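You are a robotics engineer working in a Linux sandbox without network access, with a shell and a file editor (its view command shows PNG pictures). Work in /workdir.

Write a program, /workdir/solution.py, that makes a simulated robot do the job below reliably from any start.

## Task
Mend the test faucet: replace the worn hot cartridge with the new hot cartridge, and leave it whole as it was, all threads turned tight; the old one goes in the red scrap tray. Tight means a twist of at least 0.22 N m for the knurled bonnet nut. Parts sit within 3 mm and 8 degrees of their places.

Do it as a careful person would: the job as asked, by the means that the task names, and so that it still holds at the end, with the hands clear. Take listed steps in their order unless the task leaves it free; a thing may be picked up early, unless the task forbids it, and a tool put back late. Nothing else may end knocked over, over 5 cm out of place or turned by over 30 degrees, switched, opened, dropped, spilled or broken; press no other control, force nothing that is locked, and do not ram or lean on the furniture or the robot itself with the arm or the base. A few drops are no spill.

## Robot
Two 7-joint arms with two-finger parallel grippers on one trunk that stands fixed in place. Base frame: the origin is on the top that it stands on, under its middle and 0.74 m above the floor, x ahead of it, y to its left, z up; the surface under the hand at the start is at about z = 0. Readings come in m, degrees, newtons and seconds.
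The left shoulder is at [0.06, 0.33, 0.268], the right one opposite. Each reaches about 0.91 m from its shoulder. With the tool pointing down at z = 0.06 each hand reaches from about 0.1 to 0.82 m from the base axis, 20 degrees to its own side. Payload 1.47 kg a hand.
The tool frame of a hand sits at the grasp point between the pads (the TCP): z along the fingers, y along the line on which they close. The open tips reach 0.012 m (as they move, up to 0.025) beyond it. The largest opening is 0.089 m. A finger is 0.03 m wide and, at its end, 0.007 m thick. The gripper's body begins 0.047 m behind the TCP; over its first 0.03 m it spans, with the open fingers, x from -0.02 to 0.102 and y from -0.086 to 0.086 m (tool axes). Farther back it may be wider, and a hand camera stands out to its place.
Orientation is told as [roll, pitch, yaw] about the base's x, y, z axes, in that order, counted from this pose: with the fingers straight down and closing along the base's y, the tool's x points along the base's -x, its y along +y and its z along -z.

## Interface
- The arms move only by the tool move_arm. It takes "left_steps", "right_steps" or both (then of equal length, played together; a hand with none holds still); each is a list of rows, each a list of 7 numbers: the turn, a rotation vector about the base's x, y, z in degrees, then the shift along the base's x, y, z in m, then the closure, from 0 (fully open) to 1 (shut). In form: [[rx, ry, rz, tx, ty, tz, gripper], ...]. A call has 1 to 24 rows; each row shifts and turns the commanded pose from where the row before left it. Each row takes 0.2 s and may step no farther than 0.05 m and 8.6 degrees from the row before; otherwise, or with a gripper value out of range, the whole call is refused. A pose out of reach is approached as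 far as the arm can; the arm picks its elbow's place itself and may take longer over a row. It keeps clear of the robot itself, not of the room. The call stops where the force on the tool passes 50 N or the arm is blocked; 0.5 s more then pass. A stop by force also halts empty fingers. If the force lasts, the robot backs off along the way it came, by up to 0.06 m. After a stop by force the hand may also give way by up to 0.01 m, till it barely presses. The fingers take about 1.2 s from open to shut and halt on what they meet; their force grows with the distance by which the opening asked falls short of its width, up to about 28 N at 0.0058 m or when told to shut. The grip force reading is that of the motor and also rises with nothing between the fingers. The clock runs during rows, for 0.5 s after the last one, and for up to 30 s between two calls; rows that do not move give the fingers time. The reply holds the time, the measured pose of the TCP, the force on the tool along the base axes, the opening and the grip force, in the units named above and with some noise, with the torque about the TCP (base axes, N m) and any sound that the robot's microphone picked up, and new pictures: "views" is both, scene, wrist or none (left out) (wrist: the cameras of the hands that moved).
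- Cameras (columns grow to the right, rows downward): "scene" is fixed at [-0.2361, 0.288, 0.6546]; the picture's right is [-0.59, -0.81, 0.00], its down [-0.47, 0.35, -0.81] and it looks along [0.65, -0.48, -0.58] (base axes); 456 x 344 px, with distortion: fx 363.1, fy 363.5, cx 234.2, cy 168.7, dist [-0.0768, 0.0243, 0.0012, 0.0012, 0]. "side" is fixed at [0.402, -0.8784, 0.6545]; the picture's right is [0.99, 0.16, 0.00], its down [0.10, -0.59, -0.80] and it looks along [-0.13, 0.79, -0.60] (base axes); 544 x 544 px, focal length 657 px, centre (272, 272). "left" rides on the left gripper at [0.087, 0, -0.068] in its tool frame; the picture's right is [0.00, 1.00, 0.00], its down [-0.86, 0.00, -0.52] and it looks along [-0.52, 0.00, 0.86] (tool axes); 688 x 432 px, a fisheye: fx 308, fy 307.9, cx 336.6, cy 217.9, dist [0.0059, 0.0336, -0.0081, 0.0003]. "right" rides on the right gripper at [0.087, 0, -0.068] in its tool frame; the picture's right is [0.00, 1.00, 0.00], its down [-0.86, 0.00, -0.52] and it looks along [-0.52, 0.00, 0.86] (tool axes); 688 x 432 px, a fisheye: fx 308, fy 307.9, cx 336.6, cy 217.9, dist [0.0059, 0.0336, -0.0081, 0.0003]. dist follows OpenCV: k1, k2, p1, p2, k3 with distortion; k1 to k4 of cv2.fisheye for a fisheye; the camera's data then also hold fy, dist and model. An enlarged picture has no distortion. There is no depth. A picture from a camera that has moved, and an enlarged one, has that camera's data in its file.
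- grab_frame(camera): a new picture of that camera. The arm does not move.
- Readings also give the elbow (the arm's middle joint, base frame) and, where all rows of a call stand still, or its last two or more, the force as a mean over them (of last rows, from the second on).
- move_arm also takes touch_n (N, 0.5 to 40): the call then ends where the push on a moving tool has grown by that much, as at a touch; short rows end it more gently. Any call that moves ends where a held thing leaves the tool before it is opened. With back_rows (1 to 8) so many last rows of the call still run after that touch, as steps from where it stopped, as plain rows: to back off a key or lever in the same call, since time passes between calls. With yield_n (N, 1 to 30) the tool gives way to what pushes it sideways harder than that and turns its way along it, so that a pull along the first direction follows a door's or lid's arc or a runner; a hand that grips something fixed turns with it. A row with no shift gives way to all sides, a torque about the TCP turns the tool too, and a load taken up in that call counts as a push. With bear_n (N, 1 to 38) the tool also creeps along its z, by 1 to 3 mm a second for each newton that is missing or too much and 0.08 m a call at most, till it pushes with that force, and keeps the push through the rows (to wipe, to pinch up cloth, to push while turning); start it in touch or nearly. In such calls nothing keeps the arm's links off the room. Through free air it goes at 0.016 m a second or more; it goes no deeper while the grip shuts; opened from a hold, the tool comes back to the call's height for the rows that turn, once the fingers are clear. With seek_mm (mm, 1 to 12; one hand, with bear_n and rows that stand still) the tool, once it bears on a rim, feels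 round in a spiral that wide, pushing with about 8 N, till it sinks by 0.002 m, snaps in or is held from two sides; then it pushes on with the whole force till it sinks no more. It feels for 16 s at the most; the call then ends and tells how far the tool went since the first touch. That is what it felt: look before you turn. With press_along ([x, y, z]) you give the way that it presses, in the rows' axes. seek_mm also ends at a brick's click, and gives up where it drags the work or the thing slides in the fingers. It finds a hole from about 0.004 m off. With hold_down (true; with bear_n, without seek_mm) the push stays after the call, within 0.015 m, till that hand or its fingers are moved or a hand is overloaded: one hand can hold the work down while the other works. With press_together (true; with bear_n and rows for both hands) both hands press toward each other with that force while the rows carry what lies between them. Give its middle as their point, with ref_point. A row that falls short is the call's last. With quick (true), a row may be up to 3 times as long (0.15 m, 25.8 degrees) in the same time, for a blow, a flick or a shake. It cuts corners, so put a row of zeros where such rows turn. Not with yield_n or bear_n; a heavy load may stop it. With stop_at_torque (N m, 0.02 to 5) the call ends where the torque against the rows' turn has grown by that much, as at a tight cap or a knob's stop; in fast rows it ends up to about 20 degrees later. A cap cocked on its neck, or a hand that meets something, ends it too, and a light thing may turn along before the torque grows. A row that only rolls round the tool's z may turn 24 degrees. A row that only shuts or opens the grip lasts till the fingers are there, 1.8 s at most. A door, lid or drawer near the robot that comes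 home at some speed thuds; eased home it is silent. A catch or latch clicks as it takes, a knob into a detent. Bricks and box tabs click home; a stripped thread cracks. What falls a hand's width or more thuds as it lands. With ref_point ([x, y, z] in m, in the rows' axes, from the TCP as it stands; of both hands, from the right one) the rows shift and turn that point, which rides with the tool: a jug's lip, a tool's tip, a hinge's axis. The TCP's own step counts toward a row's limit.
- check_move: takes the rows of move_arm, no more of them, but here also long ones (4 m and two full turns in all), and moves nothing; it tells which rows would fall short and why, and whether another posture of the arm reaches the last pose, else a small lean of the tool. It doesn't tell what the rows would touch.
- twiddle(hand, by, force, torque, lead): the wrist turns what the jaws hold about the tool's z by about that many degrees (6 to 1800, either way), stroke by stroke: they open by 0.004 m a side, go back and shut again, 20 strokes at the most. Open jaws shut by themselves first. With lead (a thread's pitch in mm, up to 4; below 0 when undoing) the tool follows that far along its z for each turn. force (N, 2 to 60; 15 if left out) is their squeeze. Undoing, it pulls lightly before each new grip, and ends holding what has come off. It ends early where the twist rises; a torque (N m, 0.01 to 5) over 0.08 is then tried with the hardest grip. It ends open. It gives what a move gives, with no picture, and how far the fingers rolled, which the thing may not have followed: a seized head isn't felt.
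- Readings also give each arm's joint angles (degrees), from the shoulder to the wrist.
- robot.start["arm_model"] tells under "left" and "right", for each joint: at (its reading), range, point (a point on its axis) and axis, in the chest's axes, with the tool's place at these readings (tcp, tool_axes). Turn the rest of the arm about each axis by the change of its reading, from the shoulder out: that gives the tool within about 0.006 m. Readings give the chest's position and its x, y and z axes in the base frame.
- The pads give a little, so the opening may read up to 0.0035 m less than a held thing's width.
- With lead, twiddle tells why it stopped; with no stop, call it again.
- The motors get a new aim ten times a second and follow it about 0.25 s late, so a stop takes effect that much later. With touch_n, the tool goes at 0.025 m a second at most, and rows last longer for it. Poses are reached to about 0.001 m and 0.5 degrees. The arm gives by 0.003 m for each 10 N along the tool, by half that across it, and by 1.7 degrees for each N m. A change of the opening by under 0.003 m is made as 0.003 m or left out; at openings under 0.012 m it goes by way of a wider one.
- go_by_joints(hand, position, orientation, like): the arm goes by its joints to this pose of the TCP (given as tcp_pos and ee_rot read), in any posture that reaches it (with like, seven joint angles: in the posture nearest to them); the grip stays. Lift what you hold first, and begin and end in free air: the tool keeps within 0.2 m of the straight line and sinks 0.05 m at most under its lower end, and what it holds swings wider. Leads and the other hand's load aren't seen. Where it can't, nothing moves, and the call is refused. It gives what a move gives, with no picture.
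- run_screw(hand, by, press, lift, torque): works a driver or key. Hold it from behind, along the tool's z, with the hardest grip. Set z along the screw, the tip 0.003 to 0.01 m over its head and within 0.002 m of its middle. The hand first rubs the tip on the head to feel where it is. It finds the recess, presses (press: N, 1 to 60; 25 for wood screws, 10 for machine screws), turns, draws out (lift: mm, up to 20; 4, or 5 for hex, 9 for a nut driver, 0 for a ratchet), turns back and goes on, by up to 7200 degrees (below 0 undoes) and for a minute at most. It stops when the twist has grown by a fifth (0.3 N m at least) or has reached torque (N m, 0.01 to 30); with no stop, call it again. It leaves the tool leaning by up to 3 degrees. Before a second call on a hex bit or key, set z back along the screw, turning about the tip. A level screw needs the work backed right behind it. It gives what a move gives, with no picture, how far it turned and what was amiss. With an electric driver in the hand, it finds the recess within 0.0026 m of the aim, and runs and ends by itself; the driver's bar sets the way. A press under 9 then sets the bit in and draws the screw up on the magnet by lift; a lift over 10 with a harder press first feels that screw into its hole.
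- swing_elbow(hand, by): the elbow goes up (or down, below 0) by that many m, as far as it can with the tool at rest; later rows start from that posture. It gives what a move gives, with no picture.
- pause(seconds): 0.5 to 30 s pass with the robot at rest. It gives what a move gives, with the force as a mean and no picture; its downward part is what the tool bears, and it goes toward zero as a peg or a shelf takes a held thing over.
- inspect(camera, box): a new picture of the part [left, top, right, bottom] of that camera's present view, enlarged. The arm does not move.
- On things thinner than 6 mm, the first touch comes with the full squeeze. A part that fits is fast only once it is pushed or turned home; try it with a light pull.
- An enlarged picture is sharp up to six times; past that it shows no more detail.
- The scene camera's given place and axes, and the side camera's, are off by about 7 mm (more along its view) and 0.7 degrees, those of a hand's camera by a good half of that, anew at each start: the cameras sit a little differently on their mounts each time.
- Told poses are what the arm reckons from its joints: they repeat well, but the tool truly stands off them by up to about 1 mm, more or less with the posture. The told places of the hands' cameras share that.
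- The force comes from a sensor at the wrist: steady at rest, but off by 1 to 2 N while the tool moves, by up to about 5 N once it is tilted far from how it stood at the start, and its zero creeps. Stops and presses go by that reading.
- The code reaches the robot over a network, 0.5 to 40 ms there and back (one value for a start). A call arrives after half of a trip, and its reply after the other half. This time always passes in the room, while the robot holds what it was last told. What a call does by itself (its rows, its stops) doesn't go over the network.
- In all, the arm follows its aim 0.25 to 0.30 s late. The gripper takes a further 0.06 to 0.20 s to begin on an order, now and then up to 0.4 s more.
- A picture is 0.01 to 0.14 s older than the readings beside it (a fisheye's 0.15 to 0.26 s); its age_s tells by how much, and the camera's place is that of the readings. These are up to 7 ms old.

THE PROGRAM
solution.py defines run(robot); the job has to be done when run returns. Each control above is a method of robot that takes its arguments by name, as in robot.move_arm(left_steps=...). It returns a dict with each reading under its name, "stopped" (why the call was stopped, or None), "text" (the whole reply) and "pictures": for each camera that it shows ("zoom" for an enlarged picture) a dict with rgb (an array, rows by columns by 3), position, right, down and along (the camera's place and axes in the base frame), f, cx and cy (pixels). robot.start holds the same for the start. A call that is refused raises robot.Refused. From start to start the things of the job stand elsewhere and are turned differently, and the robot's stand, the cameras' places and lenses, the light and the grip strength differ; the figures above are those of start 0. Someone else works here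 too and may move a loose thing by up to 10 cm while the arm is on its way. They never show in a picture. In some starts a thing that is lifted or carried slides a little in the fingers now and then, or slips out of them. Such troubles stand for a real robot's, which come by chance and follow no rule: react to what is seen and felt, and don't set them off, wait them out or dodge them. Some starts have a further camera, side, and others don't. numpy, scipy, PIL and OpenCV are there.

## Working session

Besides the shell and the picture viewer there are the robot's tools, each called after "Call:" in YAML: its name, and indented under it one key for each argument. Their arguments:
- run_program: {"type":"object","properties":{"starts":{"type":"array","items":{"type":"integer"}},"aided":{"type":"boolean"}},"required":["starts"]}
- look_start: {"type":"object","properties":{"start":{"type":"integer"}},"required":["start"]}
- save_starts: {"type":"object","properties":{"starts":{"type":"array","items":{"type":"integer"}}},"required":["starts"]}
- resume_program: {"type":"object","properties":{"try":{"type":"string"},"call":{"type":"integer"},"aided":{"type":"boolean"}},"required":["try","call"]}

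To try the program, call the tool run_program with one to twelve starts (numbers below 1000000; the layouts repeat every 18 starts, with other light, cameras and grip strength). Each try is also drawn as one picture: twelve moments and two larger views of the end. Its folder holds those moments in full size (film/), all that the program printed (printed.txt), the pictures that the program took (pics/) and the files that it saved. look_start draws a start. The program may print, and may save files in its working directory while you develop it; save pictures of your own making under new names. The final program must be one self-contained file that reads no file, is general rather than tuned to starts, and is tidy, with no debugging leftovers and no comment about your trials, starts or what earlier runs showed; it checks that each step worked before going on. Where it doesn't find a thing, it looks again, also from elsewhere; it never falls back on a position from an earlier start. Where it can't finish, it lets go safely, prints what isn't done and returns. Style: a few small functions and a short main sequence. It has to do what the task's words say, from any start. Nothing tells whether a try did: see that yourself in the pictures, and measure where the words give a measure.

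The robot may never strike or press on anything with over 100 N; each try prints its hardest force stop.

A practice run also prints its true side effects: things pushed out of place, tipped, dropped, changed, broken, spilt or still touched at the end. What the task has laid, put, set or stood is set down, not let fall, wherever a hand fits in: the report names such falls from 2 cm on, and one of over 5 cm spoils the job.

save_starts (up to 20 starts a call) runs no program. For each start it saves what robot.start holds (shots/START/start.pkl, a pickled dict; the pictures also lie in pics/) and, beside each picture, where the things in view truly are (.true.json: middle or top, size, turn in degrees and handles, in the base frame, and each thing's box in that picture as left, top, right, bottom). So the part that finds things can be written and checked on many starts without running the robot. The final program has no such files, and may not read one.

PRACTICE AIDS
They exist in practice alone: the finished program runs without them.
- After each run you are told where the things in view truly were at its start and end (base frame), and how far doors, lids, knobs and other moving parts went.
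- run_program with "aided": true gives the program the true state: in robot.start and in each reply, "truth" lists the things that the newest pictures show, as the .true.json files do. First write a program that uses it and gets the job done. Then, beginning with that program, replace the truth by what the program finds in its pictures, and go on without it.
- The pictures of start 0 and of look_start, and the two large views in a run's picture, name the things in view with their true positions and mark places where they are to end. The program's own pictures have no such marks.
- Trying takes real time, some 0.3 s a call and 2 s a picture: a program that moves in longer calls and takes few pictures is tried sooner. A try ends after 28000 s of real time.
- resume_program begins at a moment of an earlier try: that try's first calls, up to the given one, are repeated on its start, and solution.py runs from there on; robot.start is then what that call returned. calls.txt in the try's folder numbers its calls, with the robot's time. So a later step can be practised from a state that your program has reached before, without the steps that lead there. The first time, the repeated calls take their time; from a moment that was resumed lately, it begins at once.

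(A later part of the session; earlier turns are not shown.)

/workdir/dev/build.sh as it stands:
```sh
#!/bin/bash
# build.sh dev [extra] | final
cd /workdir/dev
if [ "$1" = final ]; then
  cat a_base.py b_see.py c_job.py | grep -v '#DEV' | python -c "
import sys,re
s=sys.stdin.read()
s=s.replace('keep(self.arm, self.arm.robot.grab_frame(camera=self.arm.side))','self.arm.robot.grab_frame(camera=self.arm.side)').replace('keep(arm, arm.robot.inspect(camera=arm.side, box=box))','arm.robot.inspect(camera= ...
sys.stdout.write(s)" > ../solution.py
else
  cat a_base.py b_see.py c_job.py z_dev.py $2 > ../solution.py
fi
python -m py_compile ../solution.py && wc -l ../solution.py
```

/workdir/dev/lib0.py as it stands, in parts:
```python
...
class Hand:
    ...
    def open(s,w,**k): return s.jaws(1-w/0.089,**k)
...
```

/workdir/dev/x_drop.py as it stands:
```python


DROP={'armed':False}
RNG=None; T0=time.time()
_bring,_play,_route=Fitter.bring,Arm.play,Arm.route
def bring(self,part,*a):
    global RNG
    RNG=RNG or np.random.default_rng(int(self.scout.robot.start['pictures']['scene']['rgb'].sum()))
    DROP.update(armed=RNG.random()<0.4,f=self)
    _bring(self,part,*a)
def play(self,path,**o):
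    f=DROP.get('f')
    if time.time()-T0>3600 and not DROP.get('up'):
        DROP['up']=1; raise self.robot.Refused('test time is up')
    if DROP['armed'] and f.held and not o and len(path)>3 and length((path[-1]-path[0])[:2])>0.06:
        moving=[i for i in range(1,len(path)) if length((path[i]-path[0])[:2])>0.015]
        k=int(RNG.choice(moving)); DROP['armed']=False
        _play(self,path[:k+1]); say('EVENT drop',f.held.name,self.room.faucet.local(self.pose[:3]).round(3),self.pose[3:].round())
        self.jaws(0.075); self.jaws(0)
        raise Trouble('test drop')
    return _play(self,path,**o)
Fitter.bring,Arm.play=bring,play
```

```bash
cd /workdir/dev; cat > t40.py <<'EOF'
import sys,re,glob,numpy as np
np.set_printoptions(precision=1,suppress=True,linewidth=200)
def nums(s): return np.array([float(x) for x in re.findall(r'-?\d+\.?\d*(?:e-?\d+)?',s)])
for pat in sys.argv[1:]:
    first=[]
    for f in sorted(glob.glob(f'/workdir/runs/{pat}_*/log.txt')):
        new=False
        for l in open(f):
            if l.startswith('GAUGE'): new=True
            if l.startswith('GAP') and new:
                x=nums(l); new=False; first.append((x[0]>(0.0075 if 'nut' in l else 0.003),np.hypot(*x[1:3]),*x[1:3]))
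    a=np.array(first); print(pat,len(a),'caught %.2f'%a[:,0].mean(),'off',np.percentile(a[:,1],[50,75,90,100]),'mean',a[:,2:].mean(0),'off when caught',np.sort(a[a[:,0]>0,1]))
EOF
python t40.py 021 024 025 028; for r in 206 207; do grep -A8 -B5 "^GAUGE" ../runs/028_start$r/log.txt | grep -v -E "^PIC|^--" | sed -E "s/ F \[.*//; s/axis.*err/err/" | cut -c1-120 | head -56; done
```

```text
021 27 caught 0.37 off [0.9 1.2 1.3 2. ] mean [0.1 0.2] off when caught [0.1 0.2 0.4 0.6 0.7 0.9 0.9 0.9 1.2 1.6]
024 46 caught 0.41 off [0.8 1.  1.5 2.3] mean [0.  0.2] off when caught [0.1 0.2 0.3 0.5 0.7 0.7 0.7 0.8 0.9 0.9 1.  1.  1.1 1.4 1.5 1.5 1.7 1.9 2.3]
025 49 caught 0.41 off [0.6 1.  1.2 2.3] mean [0.2 0.1] off when caught [0.2 0.3 0.3 0.4 0.4 0.4 0.5 0.7 0.8 0.8 0.8 0.9 0.9 0.9 1.  1.1 1.2 1.2 1.2 2.3]
028 24 caught 0.33 off [0.7 1.  1.2 1.3] mean [0.5 0.1] off when caught [0.1 0.3 0.7 0.8 0.8 1.  1.1 1.3]
   route 18 top 0.17 plan 2.1s [0.177, -0.007, 0.085, -120.508, 0.1] no. 1 [90.0, -10.0, -20.0, 154.0, -6.0, 35.0, 15.0]
  r t=301.6 [0.1783, -0.0068, 0.1709, -120.5002, -0.1]
  r t=302.6 [0.1779, -0.0068, 0.1704, -120.6002, -0.1]
FIT new cartridge score 0.35 [  1.5   2.1 149.6] err [2.4 0.2 1.6] yaw 134.0 tilt 0
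GAUGE [ 0.   0.  22.6] [ 0.7  1.3 20.7]
  r t=304.5 [0.1755, -0.0077, 0.1147, -120.6007, 0.4]
  r t=306.3 [0.1757, -0.0067, 0.1027, -120.6021, 0.6]
GAP new cartridge 0.02 [0.4 0.6]
  r t=309.7 [0.1771, -0.0063, 0.085, -120.6049, -0.7]
  r t=310.8 [0.1772, -0.006, 0.085, -120.6061, -0.7001]
GAP new cartridge 0.0023 [1.9 1.3]
  r t=312.1 [0.1772, -0.006, 0.0849, -120.6061, -0.7001]
  r t=313.3 [0.1768, -0.0064, 0.1448, -120.6052, -0.6]
  r t=340.2 [0.3466, -0.0275, 0.1603, -117.8969, -0.6]
  r t=343.2 [0.1773, -0.0066, 0.147, -29.8991, -0.5]
  r t=344.1 [0.1776, -0.0069, 0.147, -29.9991, -0.5]
FIT bonnet nut score 0.70 [  2.3   1.8 124.4] err [ 2.7 -0.7 -1.6] yaw -180.0 tilt 1
GAUGE [ 0.7 -0.  18.1] [-2.   0.4 22.6]
  r t=345.4 [0.1744, -0.0065, 0.1272, -29.9991, -0.5]
  r t=348.9 [0.1751, -0.0058, 0.0909, -29.999, -0.6]
GAP bonnet nut 0.0178 [0.3 0.7]
  r t=353.8 [0.1775, -0.0068, 0.0771, -30.0958, -0.6]
  r t=354.8 [0.1775, -0.0068, 0.0771, -29.9965, -0.5]
GAP bonnet nut 0.004 [ 2.7 -0.3]
  r t=356.2 [0.1775, -0.0068, 0.0771, -29.9965, -0.5]
  r t=356.9 [0.1766, -0.0075, 0.073, -30.0, -0.0]
   route 23 top 0.20 plan 0.3s [0.177, -0.008, 0.063, -45.302, -0.1] no. 1 [51.0, -6.0, 19.0, 155.0, 4.0, 31.0, -67.0]
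  r t=461.5 [0.1776, -0.008, 0.1528, -45.5, 0.0]
  r t=462.5 [0.1777, -0.0082, 0.1525, -45.5, 0.0]
FIT trim sleeve score 0.53 [  0.1   0.4 137.8] err [ 1.2 -0.   0.8] yaw -46.0 tilt 0
GAUGE [ 0.7 -0.  15.2] [ 1.2  0.4 14.7]
  r t=463.9 [0.1775, -0.008, 0.1285, -45.0, 0.0]
  r t=469.4 [0.1783, -0.0081, 0.0625, -45.0, 0.0]
GAP trim sleeve 0.0003 [1.  0.3]
  r t=470.8 [0.1773, -0.0084, 0.0626, -45.0, 0.0]
  r t=471.9 [0.1768, -0.0083, 0.1228, -45.0, 0.0]
  r t=472.6 [0.1769, -0.007, 0.1381, -45.5, 0.0]
  r t=473.6 [0.177, -0.0069, 0.138, -45.5, 0.0]
   route 10 top 0.15 plan 0.2s [0.177, -0.007, 0.105, -44.901, -0.2] no. 1 [51.0, -13.0, 19.0, 153.0, 7.0, 40.0, -70.0]
  r t=490.6 [0.1778, -0.0076, 0.1478, -45.101, -0.3]
  r t=491.5 [0.1778, -0.0072, 0.1478, -45.0014, -0.4]
FIT knob score 0.50 [  0.8   1.2 136.1] err [ 1.2 -0.   1.1] yaw -45.0 tilt 0
GAUGE [ 0.1 -0.  12.5] [-0.1  0.5 11.7]
  r t=492.9 [0.1753, -0.0072, 0.1236, -44.9974, -0.3]
  r t=494.4 [0.1764, -0.0074, 0.1159, -45.0958, -0.3001]
GAP knob 0.0117 [-0.   0.1]
  r t=497.3 [0.1775, -0.0067, 0.106, -45.0007, -0.2]
  r t=498.4 [0.1777, -0.0064, 0.106, -45.0007, -0.2]
GAP knob 0.0018 [1.3 1.1]
  r t=499.7 [0.1777, -0.0064, 0.1059, -45.0007, -0.2]
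  r t=500.9 [0.1773, -0.0068, 0.1657, -45.0007, -0.2]
   route 8 top 0.17 plan 1.4s [0.452, 0.213, 0.085, -195.483, -0.1] no. 1 [35.0, 2.0, -18.0, 141.0, 1.0, 37.0, 0.0]
  l t=244.7 [0.452, 0.2123, 0.17, -195.6003, -0.1]
  l t=245.6 [0.4521, 0.2125, 0.1703, -195.7003, -0.1]
FIT new cartridge score 0.37 [ -1.    1.6 148.8] err [-1.2 -0.   1.8] yaw -135.0 tilt 0
GAUGE [-0.9  0.  23.1] [ 0.6 -0.6 21.5]
  l t=247.6 [0.4508, 0.2131, 0.1165, -195.2003, -0.1]
  l t=250.6 [0.4509, 0.2126, 0.0852, -195.2002, -0.1]
GAP new cartridge 0.0017 [ 0.6 -0.4]
  l t=252.0 [0.4509, 0.2137, 0.0851, -195.2002, -0.1]
  l t=253.1 [0.4504, 0.2134, 0.1448, -195.2002, -0.1]
  l t=254.0 [0.4515, 0.2136, 0.1622, -195.6997, 0.1]
  l t=255.0 [0.4511, 0.2138, 0.1615, -195.5997, 0.1]
   route 11 top 0.15 plan 0.3s [0.451, 0.213, 0.067, -210.1, -0.5] no. 1 [15.0, 5.0, 1.0, 141.0, -0.0, 34.0, -13.0]
  l t=274.6 [0.4512, 0.2129, 0.1453, -90.1024, -0.7]
  l t=275.6 [0.451, 0.2132, 0.1453, -90.0024, -0.7]
FIT bonnet nut score 0.65 [  1.    1.2 128.2] err [-0.9 -1.1  0.2] yaw -162.0 tilt 0
GAUGE [ 0.1 -0.  17.1] [-1.1  0.2 17.1]
  l t=276.9 [0.4511, 0.2149, 0.1218, -89.9976, -0.7]
  l t=280.4 [0.4511, 0.2147, 0.0857, -90.0976, -0.7]
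GAP bonnet nut 0.0181 [0.3 0. ]
  l t=286.7 [0.4518, 0.2125, 0.0728, -89.9017, -1.0]
  l t=287.8 [0.4519, 0.2125, 0.0728, -89.9017, -1.0]
GAP bonnet nut 0.0052 [ 1.1 -2.2]
  l t=289.1 [0.4519, 0.2125, 0.0727, -89.9017, -1.0]
  l t=289.9 [0.4508, 0.2137, 0.0729, -89.9, -0.0]
   route 9 top 0.15 plan 0.2s [0.451, 0.213, 0.063, -134.9, -0.1] no. 1 [12.0, 5.0, 4.0, 142.0, -1.0, 33.0, 62.0]
  l t=392.0 [0.4506, 0.2141, 0.1532, -134.701, -0.2]
  l t=393.0 [0.4511, 0.2144, 0.1531, -134.7014, -0.2]
FIT trim sleeve score 0.54 [ -1.4  -1.1 138.5] err [-0.8  0.2  0.5] yaw -135.0 tilt 0
GAUGE [ 0.1  0.  15.6] [ 0.7 -0.4 14.6]
  l t=394.4 [0.4508, 0.2121, 0.1278, -134.699, -0.2]
  l t=399.0 [0.4506, 0.2117, 0.0758, -134.7986, -0.2]
GAP trim sleeve 0.0137 [-0.2 -1. ]
  l t=417.3 [0.4512, 0.2116, 0.0629, -137.5958, 0.6]
  l t=418.3 [0.4511, 0.2115, 0.0629, -137.5958, 0.6]
GAP trim sleeve 0.0008 [ 0.3 -1.2]
  l t=419.6 [0.4511, 0.2116, 0.0628, -137.5958, 0.6]
  l t=420.8 [0.4513, 0.2113, 0.1231, -137.5963, 0.7]
   route 8 top 0.15 plan 0.2s [0.451, 0.214, 0.105, -135.201, -0.2] no. 1 [11.0, -1.0, 6.0, 140.0, 0.0, 41.0, 61.0]
  l t=438.9 [0.4509, 0.2129, 0.148, -135.2993, -0.4]
  l t=439.9 [0.4507, 0.2131, 0.1481, -135.2993, -0.4]
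FIT knob score 0.48 [ -0.2  -0.3 136.2] err [-1.1 -0.2  1.2] yaw -135.0 tilt 0
GAUGE [-0.1 -0.  12.7] [ 0.7 -0.4 11.9]
  l t=441.2 [0.4512, 0.213, 0.124, -135.4003, -0.1]
  l t=442.8 [0.4519, 0.2121, 0.1166, -135.4, -0.1]
GAP knob 0.0122 [ 1.1 -0.6]
  l t=445.6 [0.452, 0.2113, 0.1061, -134.8, -0.0]
  l t=446.6 [0.4521, 0.2113, 0.1061, -134.8, -0.0]
GAP knob 0.0017 [ 1.3 -1.4]
  l t=447.9 [0.4521, 0.2113, 0.1061, -134.8, -0.0]
  l t=449.1 [0.4514, 0.211, 0.167, -134.8, -0.0]
```

```bash
cd /workdir/dev; ./build.sh dev x_drop.py
```

```text
1365 ../solution.py
```

Call:
run_program:
  starts: [123,126,127,130,131,133,135,139]
  aided: true

```text
start 123: the program ran to its end; ended at 1511 s after 1045 calls; force stops 0; side effects: faucet hot knob on the floor; picture: runs/029_start123/film.png
truly, at the start (base frame, m): hot cartridge middle [0.17, 0.039, 0.028], turned -58.0 degrees; trim sleeve middle [0.283, -0.042, 0.048], turned -45.0 degrees; trim sleeve middle [0.424, -0.184, 0.048], turned -45.0 degrees; hot knob middle [0.283, -0.042, 0.092], turned -45.0 degrees; cold knob middle [0.424, -0.184, 0.092], turned -45.0 degrees; red scrap tray top [0.28, -0.215, 0.004], turned -180.0 degrees; leaflet middle [0.477, 0.064, 0.133], turned -48.0 degrees; red scrap tray middle [0.28, -0.215, 0.011], turned -180.0 degrees
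truly, at the end (base frame, m): hot cartridge middle [0.282, -0.043, 0.062], turned -45.0 degrees; trim sleeve middle [0.282, -0.042, 0.048], turned 39.0 degrees; trim sleeve middle [0.424, -0.184, 0.048], turned -45.0 degrees; hot knob middle [0.548, 0.313, -0.717], turned -50.0 degrees; cold knob middle [0.424, -0.184, 0.092], turned -45.0 degrees; worn hot cartridge middle [0.278, -0.219, 0.032], turned -60.0 degrees; red scrap tray top [0.28, -0.215, 0.004], turned -180.0 degrees; red scrap tray middle [0.28, -0.215, 0.011], turned -180.0 degrees; leaflet middle [0.478, 0.065, 0.133], turned -48.0 degrees; faucet grease tin middle [0.184, 0.495, 0.02], turned -45.0 degrees
With the knob: test drop.
With the trim sleeve: test drop.
With the knob: test drop.
Stopped, as the knob is nowhere to be seen. Not done: fit the knob.

start 126: the program ran to its end; ended at 937 s after 751 calls; force stops 0; side effects: none; picture: runs/029_start126/film.png
truly, at the start (base frame, m): hot cartridge middle [0.15, 0.081, 0.028], turned 33.0 degrees; trim sleeve middle [0.283, -0.042, 0.048], turned -45.0 degrees; trim sleeve middle [0.424, -0.184, 0.048], turned -45.0 degrees; hot knob middle [0.283, -0.042, 0.092], turned -45.0 degrees; cold knob middle [0.424, -0.184, 0.092], turned -45.0 degrees; red scrap tray top [0.509, -0.353, 0.004], turned -45.0 degrees; leaflet middle [0.53, 0.108, 0.133], turned -51.0 degrees; red scrap tray middle [0.509, -0.353, 0.011], turned -45.0 degrees
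truly, at the end (base frame, m): hot cartridge middle [0.283, -0.042, 0.062], turned -44.0 degrees; trim sleeve middle [0.282, -0.042, 0.048], turned -44.0 degrees; trim sleeve middle [0.424, -0.184, 0.048], turned -45.0 degrees; hot knob middle [0.283, -0.042, 0.092], turned 44.0 degrees; cold knob middle [0.424, -0.184, 0.092], turned -45.0 degrees; worn hot cartridge middle [0.509, -0.353, 0.032], turned -102.0 degrees; red scrap tray top [0.509, -0.353, 0.004], turned -45.0 degrees; leaflet middle [0.53, 0.108, 0.133], turned -51.0 degrees
With the knob: test drop.
With the trim sleeve: test drop.
With the bonnet nut: test drop.
With the new cartridge: test drop.
With the bonnet nut: test drop.
The faucet is mended.

start 127: the program ran to its end; ended at 782 s after 528 calls; force stops 0; side effects: none; picture: runs/029_start127/film.png
truly, at the start (base frame, m): hot cartridge middle [0.257, 0.077, 0.028], turned 86.0 degrees; trim sleeve middle [0.212, -0.042, 0.048], turned -45.0 degrees; trim sleeve middle [0.354, -0.184, 0.048], turned -45.0 degrees; hot knob middle [0.212, -0.042, 0.092], turned -45.0 degrees; cold knob middle [0.354, -0.184, 0.092], turned -45.0 degrees; red scrap tray top [0.439, -0.353, 0.004], turned -45.0 degrees; leaflet middle [0.526, 0.006, 0.133], turned -42.0 degrees; red scrap tray middle [0.439, -0.353, 0.011], turned -45.0 degrees
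truly, at the end (base frame, m): hot cartridge middle [0.212, -0.043, 0.062], turned 136.0 degrees; trim sleeve middle [0.213, -0.044, 0.048], turned -38.0 degrees; trim sleeve middle [0.354, -0.184, 0.048], turned -45.0 degrees; hot knob middle [0.212, -0.042, 0.092], turned -91.0 degrees; cold knob middle [0.354, -0.184, 0.092], turned -45.0 degrees; worn hot cartridge middle [0.439, -0.351, 0.032], turned -151.0 degrees; red scrap tray top [0.439, -0.353, 0.004], turned -45.0 degrees; leaflet middle [0.526, 0.006, 0.133], turned -42.0 degrees
With the bonnet nut: test drop.
With the bonnet nut: test drop.
With the knob: test drop.
The faucet is mended.

start 130: the program ran to its end; ended at 1809 s after 1615 calls; force stops 0; side effects: faucet hot trim on the floor; picture: runs/029_start130/film.png
truly, at the start (base frame, m): hot cartridge middle [0.158, -0.249, 0.028], turned -60.0 degrees; trim sleeve middle [0.212, 0.028, 0.048], turned -45.0 degrees; trim sleeve middle [0.354, -0.113, 0.048], turned -45.0 degrees; hot knob middle [0.212, 0.028, 0.092], turned -45.0 degrees; cold knob middle [0.354, -0.113, 0.092], turned -45.0 degrees; red scrap tray top [0.439, -0.283, 0.004], turned -45.0 degrees; leaflet middle [0.516, -0.023, 0.133], turned -43.0 degrees; red scrap tray middle [0.439, -0.283, 0.011], turned -45.0 degrees
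truly, at the end (base frame, m): hot cartridge middle [0.212, 0.028, 0.062], turned -45.0 degrees; trim sleeve middle [1.951, -2.143, -0.716], turned 177.0 degrees; trim sleeve middle [0.354, -0.113, 0.048], turned -45.0 degrees; knurled bonnet nut middle [0.212, 0.028, 0.051], turned -161.0 degrees; hot knob middle [0.184, -0.098, 0.016], turned -117.0 degrees; cold knob middle [0.354, -0.113, 0.092], turned -45.0 degrees; red scrap tray top [0.439, -0.283, 0.004], turned -45.0 degrees; faucet grease tin middle [0.113, 0.566, 0.02], turned -45.0 degrees
With the knob: stopped in row 7 (right hand): the held thing left the tool; the commanded pose is now the measured one.
With the trim sleeve: test drop.
With the new cartridge: test drop.
With the new cartridge: stopped in row 1 (right hand): the held thing left the tool; the commanded pose is now the measured one.
With the new cartridge: stopped in row 6 (right hand): the held thing left the tool; the commanded pose is now the measured one.
With the new cartridge: stopped in row 6 (right hand): the held thing left the tool; the commanded pose is now the measured one.
With the trim sleeve: the fingers did not close on it.
With the trim sleeve: test drop.
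Stopped, as the trim sleeve is nowhere to be seen. Not done: fit the trim sleeve, fit the knob.

start 131: the program ran to its end; ended at 844 s after 1000 calls; force stops 0; side effects: faucet hot knob on the floor; picture: runs/029_start131/film.png
truly, at the start (base frame, m): hot cartridge middle [0.031, -0.184, 0.028], turned 68.0 degrees; trim sleeve middle [0.27, -0.13, 0.048], turned -90.0 degrees; trim sleeve middle [0.27, -0.33, 0.048], turned -90.0 degrees; hot knob middle [0.27, -0.13, 0.092], turned -90.0 degrees; cold knob middle [0.27, -0.33, 0.092], turned -90.0 degrees; red scrap tray top [0.21, -0.51, 0.004], turned -90.0 degrees; leaflet middle [0.5, -0.362, 0.133], turned -94.0 degrees; red scrap tray middle [0.21, -0.51, 0.011], turned -90.0 degrees
truly, at the end (base frame, m): hot cartridge middle [0.031, -0.184, 0.028], turned 68.0 degrees; trim sleeve middle [0.27, -0.13, 0.048], turned -90.0 degrees; trim sleeve middle [0.27, -0.33, 0.048], turned -90.0 degrees; hot knob middle [-2.049, -2.991, -0.717], turned -126.0 degrees; cold knob middle [0.27, -0.33, 0.092], turned -90.0 degrees; worn hot cartridge middle [0.27, -0.13, 0.062], turned -90.0 degrees; red scrap tray top [0.21, -0.51, 0.004], turned -90.0 degrees; leaflet middle [0.5, -0.362, 0.133], turned -94.0 degrees; red scrap tray middle [0.21, -0.51, 0.011], turned -90.0 degrees
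With the knob: test drop.
Stopped, as the knob is nowhere to be seen. Not done: take off the knob, take off the trim sleeve, take off the bonnet nut, scrap the worn cartridge, fit the new cartridge, fit the bonnet nut, fit the trim sleeve, fit the knob.

start 133: the program ran to its end; ended at 554 s after 394 calls; force stops 0; side effects: none; picture: runs/029_start133/film.png
truly, at the start (base frame, m): hot cartridge middle [0.088, -0.22, 0.028], turned 66.0 degrees; trim sleeve middle [0.27, -0.13, 0.048], turned -90.0 degrees; trim sleeve middle [0.27, -0.33, 0.048], turned -90.0 degrees; hot knob middle [0.27, -0.13, 0.092], turned -90.0 degrees; cold knob middle [0.27, -0.33, 0.092], turned -90.0 degrees; red scrap tray top [0.21, -0.51, 0.004], turned -90.0 degrees; leaflet middle [0.472, -0.332, 0.133], turned -95.0 degrees
truly, at the end (base frame, m): hot cartridge middle [0.27, -0.13, 0.062], turned 90.0 degrees; trim sleeve middle [0.27, -0.13, 0.048], turned -90.0 degrees; trim sleeve middle [0.27, -0.33, 0.048], turned -90.0 degrees; hot knob middle [0.27, -0.13, 0.092], turned -90.0 degrees; cold knob middle [0.27, -0.33, 0.092], turned -90.0 degrees; worn hot cartridge middle [0.213, -0.51, 0.032], turned -150.0 degrees; red scrap tray top [0.21, -0.51, 0.004], turned -90.0 degrees; leaflet middle [0.472, -0.332, 0.133], turned -95.0 degrees
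With the bonnet nut: test drop.
With the knob: test drop.
The faucet is mended.

start 135: the program ran to its end; ended at 699 s after 653 calls; force stops 0; side effects: faucet hot trim on the floor; picture: runs/029_start135/film.png
truly, at the start (base frame, m): hot cartridge middle [0.439, 0.314, 0.028], turned -169.0 degrees; trim sleeve middle [0.453, 0.212, 0.048], turned -135.0 degrees; trim sleeve middle [0.311, 0.071, 0.048], turned -135.0 degrees; hot knob middle [0.453, 0.212, 0.092], turned -135.0 degrees; cold knob middle [0.311, 0.071, 0.092], turned -135.0 degrees; red scrap tray top [0.141, -0.014, 0.004], turned -135.0 degrees; leaflet middle [0.613, -0.02, 0.133], turned -140.0 degrees
truly, at the end (base frame, m): hot cartridge middle [0.439, 0.314, 0.028], turned -169.0 degrees; trim sleeve middle [0.388, 1.507, -0.722], turned -13.0 degrees; trim sleeve middle [0.311, 0.071, 0.048], turned -135.0 degrees; knurled bonnet nut middle [0.453, 0.212, 0.051], turned -135.0 degrees; hot knob middle [0.353, 0.284, 0.016], turned -150.0 degrees; cold knob middle [0.311, 0.071, 0.092], turned -135.0 degrees; worn hot cartridge middle [0.453, 0.212, 0.062], turned -135.0 degrees; red scrap tray top [0.141, -0.014, 0.004], turned -135.0 degrees; red scrap tray middle [0.141, -0.014, 0.011], turned -135.0 degrees; leaflet middle [0.613, -0.02, 0.133], turned -140.0 degrees
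With the trim sleeve: test drop.
Stopped, as the trim sleeve is nowhere to be seen. Not done: take off the trim sleeve, take off the bonnet nut, scrap the worn cartridge, fit the new cartridge, fit the bonnet nut, fit the trim sleeve, fit the knob.

start 139: the program ran to its end; ended at 743 s after 518 calls; force stops 0; side effects: faucet hot knob on the floor; picture: runs/029_start139/film.png
truly, at the start (base frame, m): hot cartridge middle [0.177, -0.101, 0.028], turned 37.0 degrees; trim sleeve middle [0.283, -0.042, 0.048], turned -45.0 degrees; trim sleeve middle [0.424, -0.184, 0.048], turned -45.0 degrees; hot knob middle [0.283, -0.042, 0.092], turned -45.0 degrees; cold knob middle [0.424, -0.184, 0.092], turned -45.0 degrees; red scrap tray top [0.509, -0.353, 0.004], turned -45.0 degrees; leaflet middle [0.583, -0.051, 0.133], turned -55.0 degrees; red scrap tray middle [0.509, -0.353, 0.011], turned -45.0 degrees
truly, at the end (base frame, m): hot cartridge middle [0.177, -0.101, 0.028], turned 37.0 degrees; trim sleeve middle [0.283, -0.042, 0.048], turned -45.0 degrees; trim sleeve middle [0.424, -0.184, 0.048], turned -45.0 degrees; hot knob middle [-1.007, -2.72, -0.724], turned 176.0 degrees; cold knob middle [0.424, -0.184, 0.092], turned -45.0 degrees; worn hot cartridge middle [0.283, -0.042, 0.062], turned -45.0 degrees; red scrap tray top [0.509, -0.353, 0.004], turned -45.0 degrees; leaflet middle [0.583, -0.051, 0.133], turned -55.0 degrees; faucet grease tin middle [0.184, 0.495, 0.02], turned -45.0 degrees
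With the knob: test drop.
Stopped, as the knob is nowhere to be seen. Not done: take off the knob, take off the trim sleeve, take off the bonnet nut, scrap the worn cartridge, fit the new cartridge, fit the bonnet nut, fit the trim sleeve, fit the knob.
```

```bash
cd /workdir/dev; ./build.sh final; for r in 131 139 135; do echo "== $r"; n=$(grep -n "^EVENT" ../runs/029_start$r/log.txt | tail -1 | cut -d: -f1); sed -n "$((n-4)),$((n+22))p" ../runs/029_start$r/log.txt | sed -E "s/ T \[[^]]*\]//; s/ j \[[^]]*\]//" | cut -c1-260; done
```

```text
1299 ../solution.py
== 131
  r t=87.6 [0.2702, -0.1281, 0.1148, -89.2, 0.3] F [-0.1, 0.2, -0.4] w 0.0456 ['heard: pop']
  r t=89.0 [0.2706, -0.1281, 0.1485, -89.2, 0.3] F [0.2, 0.1, -0.3] w 0.0456 
   route 8 top 0.15 plan 0.6s [0.268, 0.012, 0.028, -90.0, 0.3] no. 1 [47.0, 10.0, 11.0, 144.0, -4.0, 26.0, -29.0]
  r t=90.7 [0.2691, -0.0347, 0.1482, -89.7, 0.5] F [0.4, 0.3, -0.4] w 0.0456 
EVENT drop knob [-0.094 -0.     0.148] [-90.   0.]
  r t=92.3 [0.2688, -0.0355, 0.1477, -89.7, 0.6] F [0.1, 0.1, -0.2] w 0.0751 
  r t=94.5 [0.2688, -0.0355, 0.1476, -89.7, 0.6] F [0.1, 0.0, 0.2] w 0.0 ['heard: thud']
TROUBLE knob test drop
  r t=95.6 [0.2688, -0.0355, 0.1476, -89.7, 0.6] F [0.2, -0.1, 0.0] w 0.0 
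  r t=97.6 [0.2688, -0.0355, 0.1475, -89.7, 0.6] F [0.2, 0.1, 0.1] w 0.0605 
  r t=98.7 [0.2691, -0.0353, 0.1604, -89.7, 0.7] F [0.1, 0.0, 0.0] w 0.0605 
   route 7 top 0.16 plan 0.3s [0.27, -0.035, 0.13, -60.0, 0.0] no. 1 [49.0, -12.0, 5.0, 147.0, 2.0, 45.0, -67.0]
  r t=100.5 [0.2692, -0.0357, 0.1304, -59.9003, 0.2] F [0.2, 0.2, -0.2] w 0.0605 
  r t=101.5 [0.2694, -0.0357, 0.1301, -59.9003, 0.2] F [0.1, 0.2, -0.3] w 0.0605 
PIC 12 ['zoom']
   route 18 top 0.13 plan 0.4s [0.27, -0.035, 0.13, -180.0, 0.0] no. 1 [36.0, -13.0, 19.0, 147.0, 6.0, 45.0, 50.0]
  r t=105.6 [0.2697, -0.0358, 0.1302, -180.0993, 0.2] F [0.2, 0.2, -0.2] w 0.0605 
  r t=106.6 [0.2697, -0.0358, 0.1301, -180.0993, 0.2] F [0.2, 0.1, -0.3] w 0.0605 
PIC 13 ['zoom']
   scores [0.18 0.05]
TRY knob score 0.11 [-69.1  -1.4  27.5] axis [ 0.01 -0.83  0.57] mark was -90 err [2317.4 2931.9  744.5] yaw -126.0 tilt 90
   route 11 top 0.25 plan 1.1s [0.27, -0.035, 0.25, -220.0, 0.0] no. 1 [28.0, -24.0, 24.0, 135.0, 10.0, 68.0, 86.0]
  r t=111.0 [0.2697, -0.0349, 0.25, -220.1997, -0.2] F [0.4, 0.3, 0.3] w 0.0605 
  r t=111.9 [0.2699, -0.0351, 0.25, -220.0993, -0.2] F [0.0, 0.0, 0.1] w 0.0605 
PIC 14 ['right']
   route 17 top 0.25 plan 0.2s [0.27, -0.035, 0.25, -100.0, 0.0] no. 1 [49.0, -22.0, 5.0, 135.0, 2.0, 67.0, -27.0]
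  r t=115.8 [0.2693, -0.0353, 0.2496, -99.7005, -0.1] F [-0.1, -0.1, -0.1] w 0.0598 
== 139
  r t=64.1 [0.2822, -0.0431, 0.1473, -45.1, -0.0] F [-0.3, 0.1, -0.3] w 0.0455 
  r t=65.0 [0.2822, -0.0432, 0.147, -45.1, -0.0] F [-0.2, 0.3, -0.5] w 0.0455 ['right hand out of reach, approached as far as the arm can: row 1']
   route 8 top 0.15 plan 1.9s [0.184, 0.056, 0.028, -60.0, -0.1] no. 1 [91.0, 11.0, -18.0, 143.0, 7.0, 27.0, -53.0]
  r t=66.7 [0.2159, 0.0233, 0.1468, -54.7997, -0.2] F [-0.1, 0.3, -0.6] w 0.0455 
EVENT drop knob [-0.094  0.     0.147] [-55.  -0.]
  r t=68.2 [0.217, 0.0229, 0.1467, -55.2997, -0.2] F [0.0, 0.1, 0.0] w 0.0752 
  r t=70.6 [0.217, 0.0228, 0.1466, -55.2997, -0.2] F [-0.2, 0.4, 0.0] w 0.0 ['heard: thud']
TROUBLE knob test drop
  r t=71.8 [0.217, 0.0228, 0.1466, -55.2997, -0.2] F [0.0, 0.3, -0.1] w 0.0 
  r t=73.5 [0.217, 0.0228, 0.1466, -55.2997, -0.2] F [-0.3, 0.2, 0.0] w 0.0607 
  r t=74.6 [0.2173, 0.0232, 0.1597, -55.2998, -0.1] F [-0.3, 0.4, 0.0] w 0.0607 
   route 3 top 0.17 plan 0.3s [0.216, 0.023, 0.17, -60.0, 0.0] no. 1 [87.0, -12.0, -20.0, 139.0, -5.0, 52.0, -50.0]
  r t=75.7 [0.2166, 0.0228, 0.1698, -59.9997, -0.1] F [-0.2, 0.1, 0.1] w 0.0607 
  r t=76.7 [0.2166, 0.0229, 0.1698, -59.9997, -0.1] F [-0.3, 0.1, 0.1] w 0.0607 
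PIC 8 ['zoom']
   route 19 top 0.17 plan 0.3s [0.216, 0.023, 0.13, -180.0, 0.0] no. 1 [74.0, -8.0, -8.0, 143.0, -2.0, 45.0, 67.0]
  r t=81.0 [0.2166, 0.0227, 0.13, -179.8998, -0.1] F [0.0, 0.2, 0.0] w 0.0607 
  r t=82.0 [0.2167, 0.0226, 0.1304, -179.9, -0.1] F [0.0, 0.3, 0.2] w 0.0607 
PIC 9 ['zoom']
   scores [0.27 0.03]
TRY knob score 0.15 [-71.7  -9.6  29.8] axis [ 0.67 -0.64  0.37] mark was -55 err [1231.6 2720.8  753.8] yaw 176.0 tilt 0
   route 25 top 0.13 plan 1.2s [0.225, 0.001, 0.13, -0.0, 0.0] no. 1 [88.0, -12.0, -24.0, 146.0, -7.0, 45.0, -111.0]
  r t=89.1 [0.2233, 0.0026, 0.13, -0.2, 0.0] F [0.0, 0.4, 0.2] w 0.0607 
  r t=90.1 [0.2233, 0.0026, 0.1299, -0.3, -0.0] F [0.0, 0.3, 0.1] w 0.0607 
PIC 10 ['zoom']
   route 15 top 0.13 plan 0.3s [0.231, 0.038, 0.123, -100.0, -20.0] no. 1 [83.0, 11.0, -16.0, 120.0, -2.0, 69.0, -13.0]
  r t=93.6 [0.2316, 0.0375, 0.1235, -100.1677, -19.8002] F [-0.2, 0.1, 0.1] w 0.0607 
== 135
  l t=82.7 [0.4531, 0.2119, 0.0738, -135.6, 0.0] F [0.0, 0.1, -0.5] w 0.0461 
  l t=84.9 [0.4527, 0.2121, 0.154, -135.6, 0.0] F [-0.1, 0.1, -0.4] w 0.0461 
   route 8 top 0.15 plan 0.9s [0.553, 0.311, 0.034, -150.0, 0.0] no. 1 [9.0, 22.0, -6.0, 123.0, 4.0, 34.0, 29.0]
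  l t=86.5 [0.5198, 0.2787, 0.1537, -145.1, -0.2] F [-0.1, 0.1, -0.2] w 0.0461 
EVENT drop trim sleeve [-0.095 -0.001  0.154] [-145.   -0.]
  l t=88.1 [0.5194, 0.2787, 0.1533, -145.1003, -0.2] F [0.0, 0.2, 0.1] w 0.0752 ['heard: thud']
  l t=90.0 [0.5194, 0.2787, 0.1532, -145.1003, -0.2] F [0.2, 0.0, -0.3] w 0.0 
TROUBLE trim sleeve test drop
  l t=91.2 [0.5194, 0.2787, 0.1532, -145.1003, -0.2] F [-0.2, 0.3, 0.1] w 0.0 ['heard: thud, thud, thud']
  l t=93.2 [0.5194, 0.2788, 0.1529, -145.1003, -0.2] F [-0.1, 0.2, -0.2] w 0.0599 
  l t=94.1 [0.5193, 0.2779, 0.1637, -145.1003, -0.2] F [0.1, 0.0, -0.1] w 0.0599 
   route 4 top 0.16 plan 0.3s [0.519, 0.278, 0.13, -140.0, 0.0] no. 1 [12.0, 6.0, -6.0, 127.0, 1.0, 47.0, 46.0]
  l t=95.4 [0.5185, 0.2788, 0.1301, -140.2003, -0.2] F [-0.4, 0.1, -0.2] w 0.0599 
  l t=96.4 [0.5185, 0.2788, 0.1304, -140.2, -0.1] F [-0.3, 0.2, 0.0] w 0.0599 
PIC 10 ['zoom']
   route 15 top 0.13 plan 0.3s [0.519, 0.278, 0.13, -240.0, 0.0] no. 1 [7.0, 6.0, -0.0, 127.0, 0.0, 47.0, -54.0]
  l t=99.9 [0.519, 0.2772, 0.1301, -240.0003, -0.1] F [-0.3, 0.2, 0.0] w 0.0599 
  l t=100.8 [0.519, 0.2771, 0.1301, -239.9003, -0.1] F [-0.3, 0.2, 0.0] w 0.0599 
PIC 11 ['zoom']
   scores [0.03 0.15]
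TRY trim sleeve score 0.09 [-93.8  17.8  21.1] axis [0.71 0.7  0.03] mark was -145 err [221.  193.7 -26.9] yaw -135.0 tilt 0
   route 11 top 0.25 plan 1.6s [0.519, 0.278, 0.25, -200.0, 0.0] no. 1 [6.0, -2.0, 1.0, 116.0, 0.0, 66.0, -14.0]
  l t=106.2 [0.5194, 0.2782, 0.2506, -200.1016, 0.3] F [0.0, 0.3, 0.1] w 0.0599 
  l t=107.2 [0.5194, 0.2781, 0.2504, -200.301, 0.2] F [0.0, 0.1, 0.2] w 0.0599 
PIC 12 ['left']
   route 18 top 0.25 plan 0.2s [0.519, 0.278, 0.25, -80.0, 0.0] no. 1 [3.0, -2.0, 3.0, 116.0, 0.0, 66.0, 106.0]
  l t=111.2 [0.5197, 0.2783, 0.2498, -79.6998, 0.1] F [-0.3, 0.3, 0.2] w 0.0599 
```

```bash
cd /workdir/dev; for r in 123 130; do echo "== $r"; n=$(grep -n "^EVENT" ../runs/029_start$r/log.txt | tail -1 | cut -d: -f1); sed -n "$((n-4)),$((n+22))p" ../runs/029_start$r/log.txt | sed -E "s/ T \[[^]]*\]//; s/ j \[[^]]*\]//" | cut -c1-260; done; grep -h "^EVENT" ../runs/029_*/log.txt; echo; grep -h "^EVENT" ../runs/025_*/log.txt
```

```text
== 123
  r t=712.4 [0.2786, 0.0835, 0.0372, -59.9014, 0.2] F [-0.1, -0.3, -1.3] w 0.0456 
  r t=714.4 [0.2793, 0.083, 0.1022, -59.9014, 0.2] F [-0.2, -0.3, -1.3] w 0.0456 
   route 9 top 0.15 plan 0.3s [0.284, -0.042, 0.104, -45.102, 0.2] no. 1 [80.0, -9.0, -29.0, 149.0, -7.0, 40.0, -78.0]
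  r t=716.4 [0.2822, -0.0208, 0.1474, -47.5005, 0.1] F [-0.2, -0.4, -1.2] w 0.0456 
EVENT drop knob [-0.016  0.014  0.147] [-48.   0.]
  r t=718.0 [0.2822, -0.0207, 0.1475, -47.5005, 0.1] F [0.0, -0.5, -0.6] w 0.0753 
  r t=720.2 [0.2822, -0.0207, 0.1474, -47.5005, 0.1] F [0.2, -0.4, -0.5] w 0.0 ['heard: thud, thud']
TROUBLE knob test drop
  r t=721.4 [0.2822, -0.0207, 0.1474, -47.5005, 0.1] F [0.0, -0.4, -0.7] w 0.0 
  r t=723.1 [0.2822, -0.0207, 0.1474, -47.5005, 0.1] F [0.0, -0.4, -0.5] w 0.0601 
  r t=724.2 [0.2826, -0.0212, 0.1598, -47.5005, 0.1] F [-0.4, -0.4, -0.9] w 0.0601 
  r t=725.1 [0.2826, -0.0212, 0.1597, -47.5005, 0.1] F [-0.3, -0.5, -0.7] w 0.0601 ['right hand out of reach, approached as far as the arm can: row 1']
   route 7 top 0.16 plan 2.0s [0.276, 0.016, 0.153, -80.0, -20.0] no. 1 [84.0, 6.0, -21.0, 122.0, -10.0, 69.0, -31.0]
  r t=727.0 [0.275, 0.0163, 0.1532, -79.8316, -20.0002] F [-0.1, -0.2, -0.8] w 0.0601 
  r t=728.0 [0.2751, 0.0161, 0.1534, -79.8319, -19.9002] F [-0.1, -0.3, -0.6] w 0.0601 
PIC 56 ['zoom']
   route 8 top 0.16 plan 0.5s [0.282, -0.021, 0.16, -120.0, 0.0] no. 1 [78.0, -13.0, -23.0, 141.0, -6.0, 51.0, -1.0]
  r t=730.2 [0.2824, -0.0211, 0.1602, -120.1, -0.0] F [0.0, 0.3, -0.5] w 0.0601 
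  r t=731.1 [0.2826, -0.021, 0.1604, -120.1003, 0.1] F [-0.1, 0.3, -0.8] w 0.0601 
PIC 57 ['zoom']
   scores [0.18 0.12]
TRY knob score 0.15 [-28.6  -8.   57. ] axis [-0.52 -0.51  0.68] mark was -48 err [-290.2 -340.2  774. ] yaw -50.0 tilt 90
   route 13 top 0.16 plan 2.4s [0.258, -0.027, 0.16, -40.0, 0.0] no. 1 [86.0, -18.0, -29.0, 145.0, -11.0, 51.0, -74.0]
  r t=735.8 [0.2574, -0.0271, 0.1599, -39.9, -0.2] F [0.2, -0.5, -0.7] w 0.0601 
  r t=736.8 [0.2573, -0.0271, 0.1599, -40.0, -0.2] F [-0.1, -0.5, -0.9] w 0.0601 
PIC 58 ['zoom']
  r t=737.7 [0.2573, -0.0271, 0.1599, -40.0, -0.2] F [0.1, -0.5, -0.8] w 0.0601 ['right hand out of reach, approached as far as the arm can: row 1']
== 130
  r t=1408.7 [0.2794, -0.4964, 0.0426, -123.2, 0.0] F [-0.4, 0.1, -1.0] w 0.0464 
  r t=1410.6 [0.2797, -0.4961, 0.1083, -123.2, 0.0] F [-0.4, 0.7, -1.1] w 0.0464 
   route 33 top 0.24 plan 0.3s [0.211, 0.029, 0.063, -44.671, 0.0] no. 1 [14.0, 4.0, 53.0, 145.0, -6.0, 32.0, -64.0]
  r t=1416.8 [0.224, -0.0669, 0.2397, -58.8995, -0.1] F [-0.5, 0.3, -1.2] w 0.0464 
EVENT drop trim sleeve [ 0.077 -0.059  0.24 ] [-59.  -0.]
  r t=1418.1 [0.224, -0.0669, 0.2397, -58.8995, -0.1] F [-0.4, 0.4, -0.8] w 0.0752 ['heard: thud']
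  r t=1420.1 [0.224, -0.0669, 0.2396, -58.8995, -0.1] F [-0.5, 0.4, -0.7] w 0.0 ['heard: thud, thud']
TROUBLE trim sleeve test drop
  r t=1421.2 [0.224, -0.0669, 0.2396, -58.8995, -0.1] F [-0.4, 0.5, -0.9] w 0.0 
  r t=1423.3 [0.224, -0.0669, 0.2396, -58.8995, -0.1] F [-0.5, 0.3, -0.8] w 0.0601 
  r t=1425.0 [0.2243, -0.0659, 0.2494, -58.8995, -0.1] F [-0.3, 0.6, -0.7] w 0.0601 
  r t=1426.2 [0.2244, -0.0661, 0.2494, -58.8995, -0.1] F [-0.2, 0.6, -0.8] w 0.0601 ['right hand out of reach, approached as far as the arm can: row 1']
   route 11 top 0.25 plan 1.7s [0.224, -0.067, 0.22, 0.0, 0.0] no. 1 [53.0, -32.0, 5.0, 147.0, 3.0, 64.0, -124.0]
  r t=1428.8 [0.2237, -0.0664, 0.2198, 0.1, -0.0] F [-0.1, 0.7, -0.5] w 0.0601 
  r t=1429.8 [0.2237, -0.0665, 0.2196, 0.1, -0.0] F [-0.2, 0.5, -0.7] w 0.0601 
PIC 151 ['zoom']
   route 8 top 0.22 plan 0.4s [0.176, -0.049, 0.161, -20.0, -20.0] no. 1 [48.0, -30.0, 32.0, 155.0, -5.0, 54.0, -81.0]
  r t=1431.9 [0.1759, -0.0495, 0.1607, -20.0362, -19.9008] F [-1.0, 0.6, -0.8] w 0.0601 
  r t=1432.8 [0.1759, -0.0496, 0.1609, -19.9016, -19.8005] F [-0.7, 0.6, -0.8] w 0.0601 
PIC 152 ['zoom']
   scores [0.07 0.13]
TRY trim sleeve score 0.10 [ 82.2 -40.2  52.3] axis [0.64 0.67 0.38] mark was -59 err [-112.9   55.4    4.3] yaw -45.0 tilt 0
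  r t=1436.7 [0.1758, -0.0496, 0.161, -19.9016, -19.8005] F [-0.8, 0.4, -1.1] w 0.0601 ['right hand out of reach, approached as far as the arm can: row 1']
   route 8 top 0.25 plan 3.5s [0.224, -0.067, 0.25, -20.0, 0.0] no. 1 [57.0, -33.0, 1.0, 143.0, 1.0, 70.0, -103.0]
  r t=1438.7 [0.2246, -0.0657, 0.2506, -19.9997, -0.1] F [-0.1, 0.6, -0.4] w 0.0601 
  r t=1439.6 [0.2244, -0.0658, 0.2505, -19.999, -0.2] F [-0.4, 0.8, -0.6] w 0.0601 
PIC 153 ['right']
EVENT drop knob [-0.101  0.042  0.148] [-55.  -0.]
EVENT drop trim sleeve [-0.047  0.01   0.153] [-49.  -0.]
EVENT drop knob [-0.016  0.014  0.147] [-48.   0.]
EVENT drop knob [-0.093  0.057  0.148] [-34.  -0.]
EVENT drop trim sleeve [-0.049 -0.12   0.152] [0. 0.]
EVENT drop bonnet nut [-0.065  0.025  0.155] [-22.  -0.]
EVENT drop new cartridge [-0.082 -0.004  0.171] [-94.   0.]
EVENT drop bonnet nut [-0.    -0.     0.146] [-15.   1.]
EVENT drop bonnet nut [ 0.324 -0.176  0.241] [68.  0.]
EVENT drop bonnet nut [ 0.126 -0.069  0.24 ] [-85.   0.]
EVENT drop knob [-0.037  0.023  0.148] [-40.  -0.]
EVENT drop trim sleeve [-0.13   0.011  0.153] [-90.   1.]
EVENT drop new cartridge [-0.089  0.081  0.239] [-180.  -30.]
EVENT drop trim sleeve [ 0.077 -0.059  0.24 ] [-59.  -0.]
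EVENT drop knob [-0.094 -0.     0.148] [-90.   0.]
EVENT drop bonnet nut [-0.041  0.03   0.154] [-30.  -0.]
EVENT drop knob [-0.    -0.     0.147] [-90.   0.]
EVENT drop trim sleeve [-0.095 -0.001  0.154] [-145.   -0.]
EVENT drop knob [-0.094  0.     0.147] [-55.  -0.]

EVENT drop bonnet nut [0.055 0.01  0.2  ] [-36.  -0.]
EVENT drop knob [-0.139  0.001  0.144] [-89.  -0.]
EVENT drop trim sleeve [-0.073  0.047  0.153] [-89.   0.]
EVENT drop bonnet nut [-0.06  -0.12   0.142] [-89.   0.]
EVENT drop new cartridge [-0.187 -0.058  0.172] [-144.  -30.]
EVENT drop knob [-0.138 -0.013  0.143] [-76.   0.]
EVENT drop knob [-0.001 -0.059  0.146] [-68.   0.]
EVENT drop bonnet nut [-0.19   0.09   0.143] [-30.   0.]
EVENT drop worn cartridge [0.155 0.077 0.2  ] [-116.   -9.]
EVENT drop new cartridge [-0.012 -0.134  0.173] [-91. -30.]
EVENT drop trim sleeve [0.237 0.1   0.2  ] [-56.  -0.]
EVENT drop bonnet nut [0.024 0.006 0.2  ] [-32.   0.]
EVENT drop worn cartridge [ 0.256 -0.04   0.24 ] [-55.   0.]
EVENT drop trim sleeve [-0.14  -0.001  0.154] [-150.    0.]
EVENT drop new cartridge [-0.035 -0.049  0.17 ] [-201.   -0.]
EVENT drop bonnet nut [-0.026 -0.064  0.146] [-70.  -0.]
EVENT drop knob [-0.    -0.121  0.148] [-120.   -0.]
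EVENT drop trim sleeve [-0.042 -0.121  0.154] [-120.   -0.]
EVENT drop bonnet nut [-0.017 -0.044  0.156] [-90.   0.]
EVENT drop worn cartridge [ 0.33  -0.052  0.24 ] [-148.   -0.]
EVENT drop new cartridge [-0.165 -0.107  0.17 ] [-239.    0.]
EVENT drop trim sleeve [-0.101  0.049  0.153] [-37.  -0.]
EVENT drop worn cartridge [ 0.257 -0.041  0.239] [-76.  -0.]
EVENT drop new cartridge [-0.135 -0.012  0.171] [-28.   0.]
EVENT drop bonnet nut [-0.044 -0.004  0.146] [-15.   0.]
EVENT drop knob [-0.07   0.022  0.148] [-51.  -0.]
EVENT drop knob [-0.179  0.048  0.143] [-60.   0.]
EVENT drop trim sleeve [-0.016 -0.04   0.153] [-30.  -0.]
EVENT drop worn cartridge [ 0.053 -0.107  0.188] [-60. -20.]
EVENT drop trim sleeve [ 0.001 -0.001  0.196] [-44.   0.]
EVENT drop knob [-0.089  0.024  0.147] [-52.  -0.]
EVENT drop worn cartridge [ 0.283 -0.046  0.24 ] [-146.    0.]
EVENT drop bonnet nut [-0.058 -0.08   0.146] [-73.  -0.]
EVENT drop knob [-0.    -0.122  0.144] [-150.    0.]
EVENT drop bonnet nut [-0.071  0.001  0.156] [-90.   0.]
EVENT drop worn cartridge [ 0.048 -0.007  0.239] [-137.    0.]
EVENT drop new cartridge [-0.065  0.024  0.171] [-173.   -0.]
EVENT drop knob [0.    0.001 0.147] [-135.   -0.]
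```

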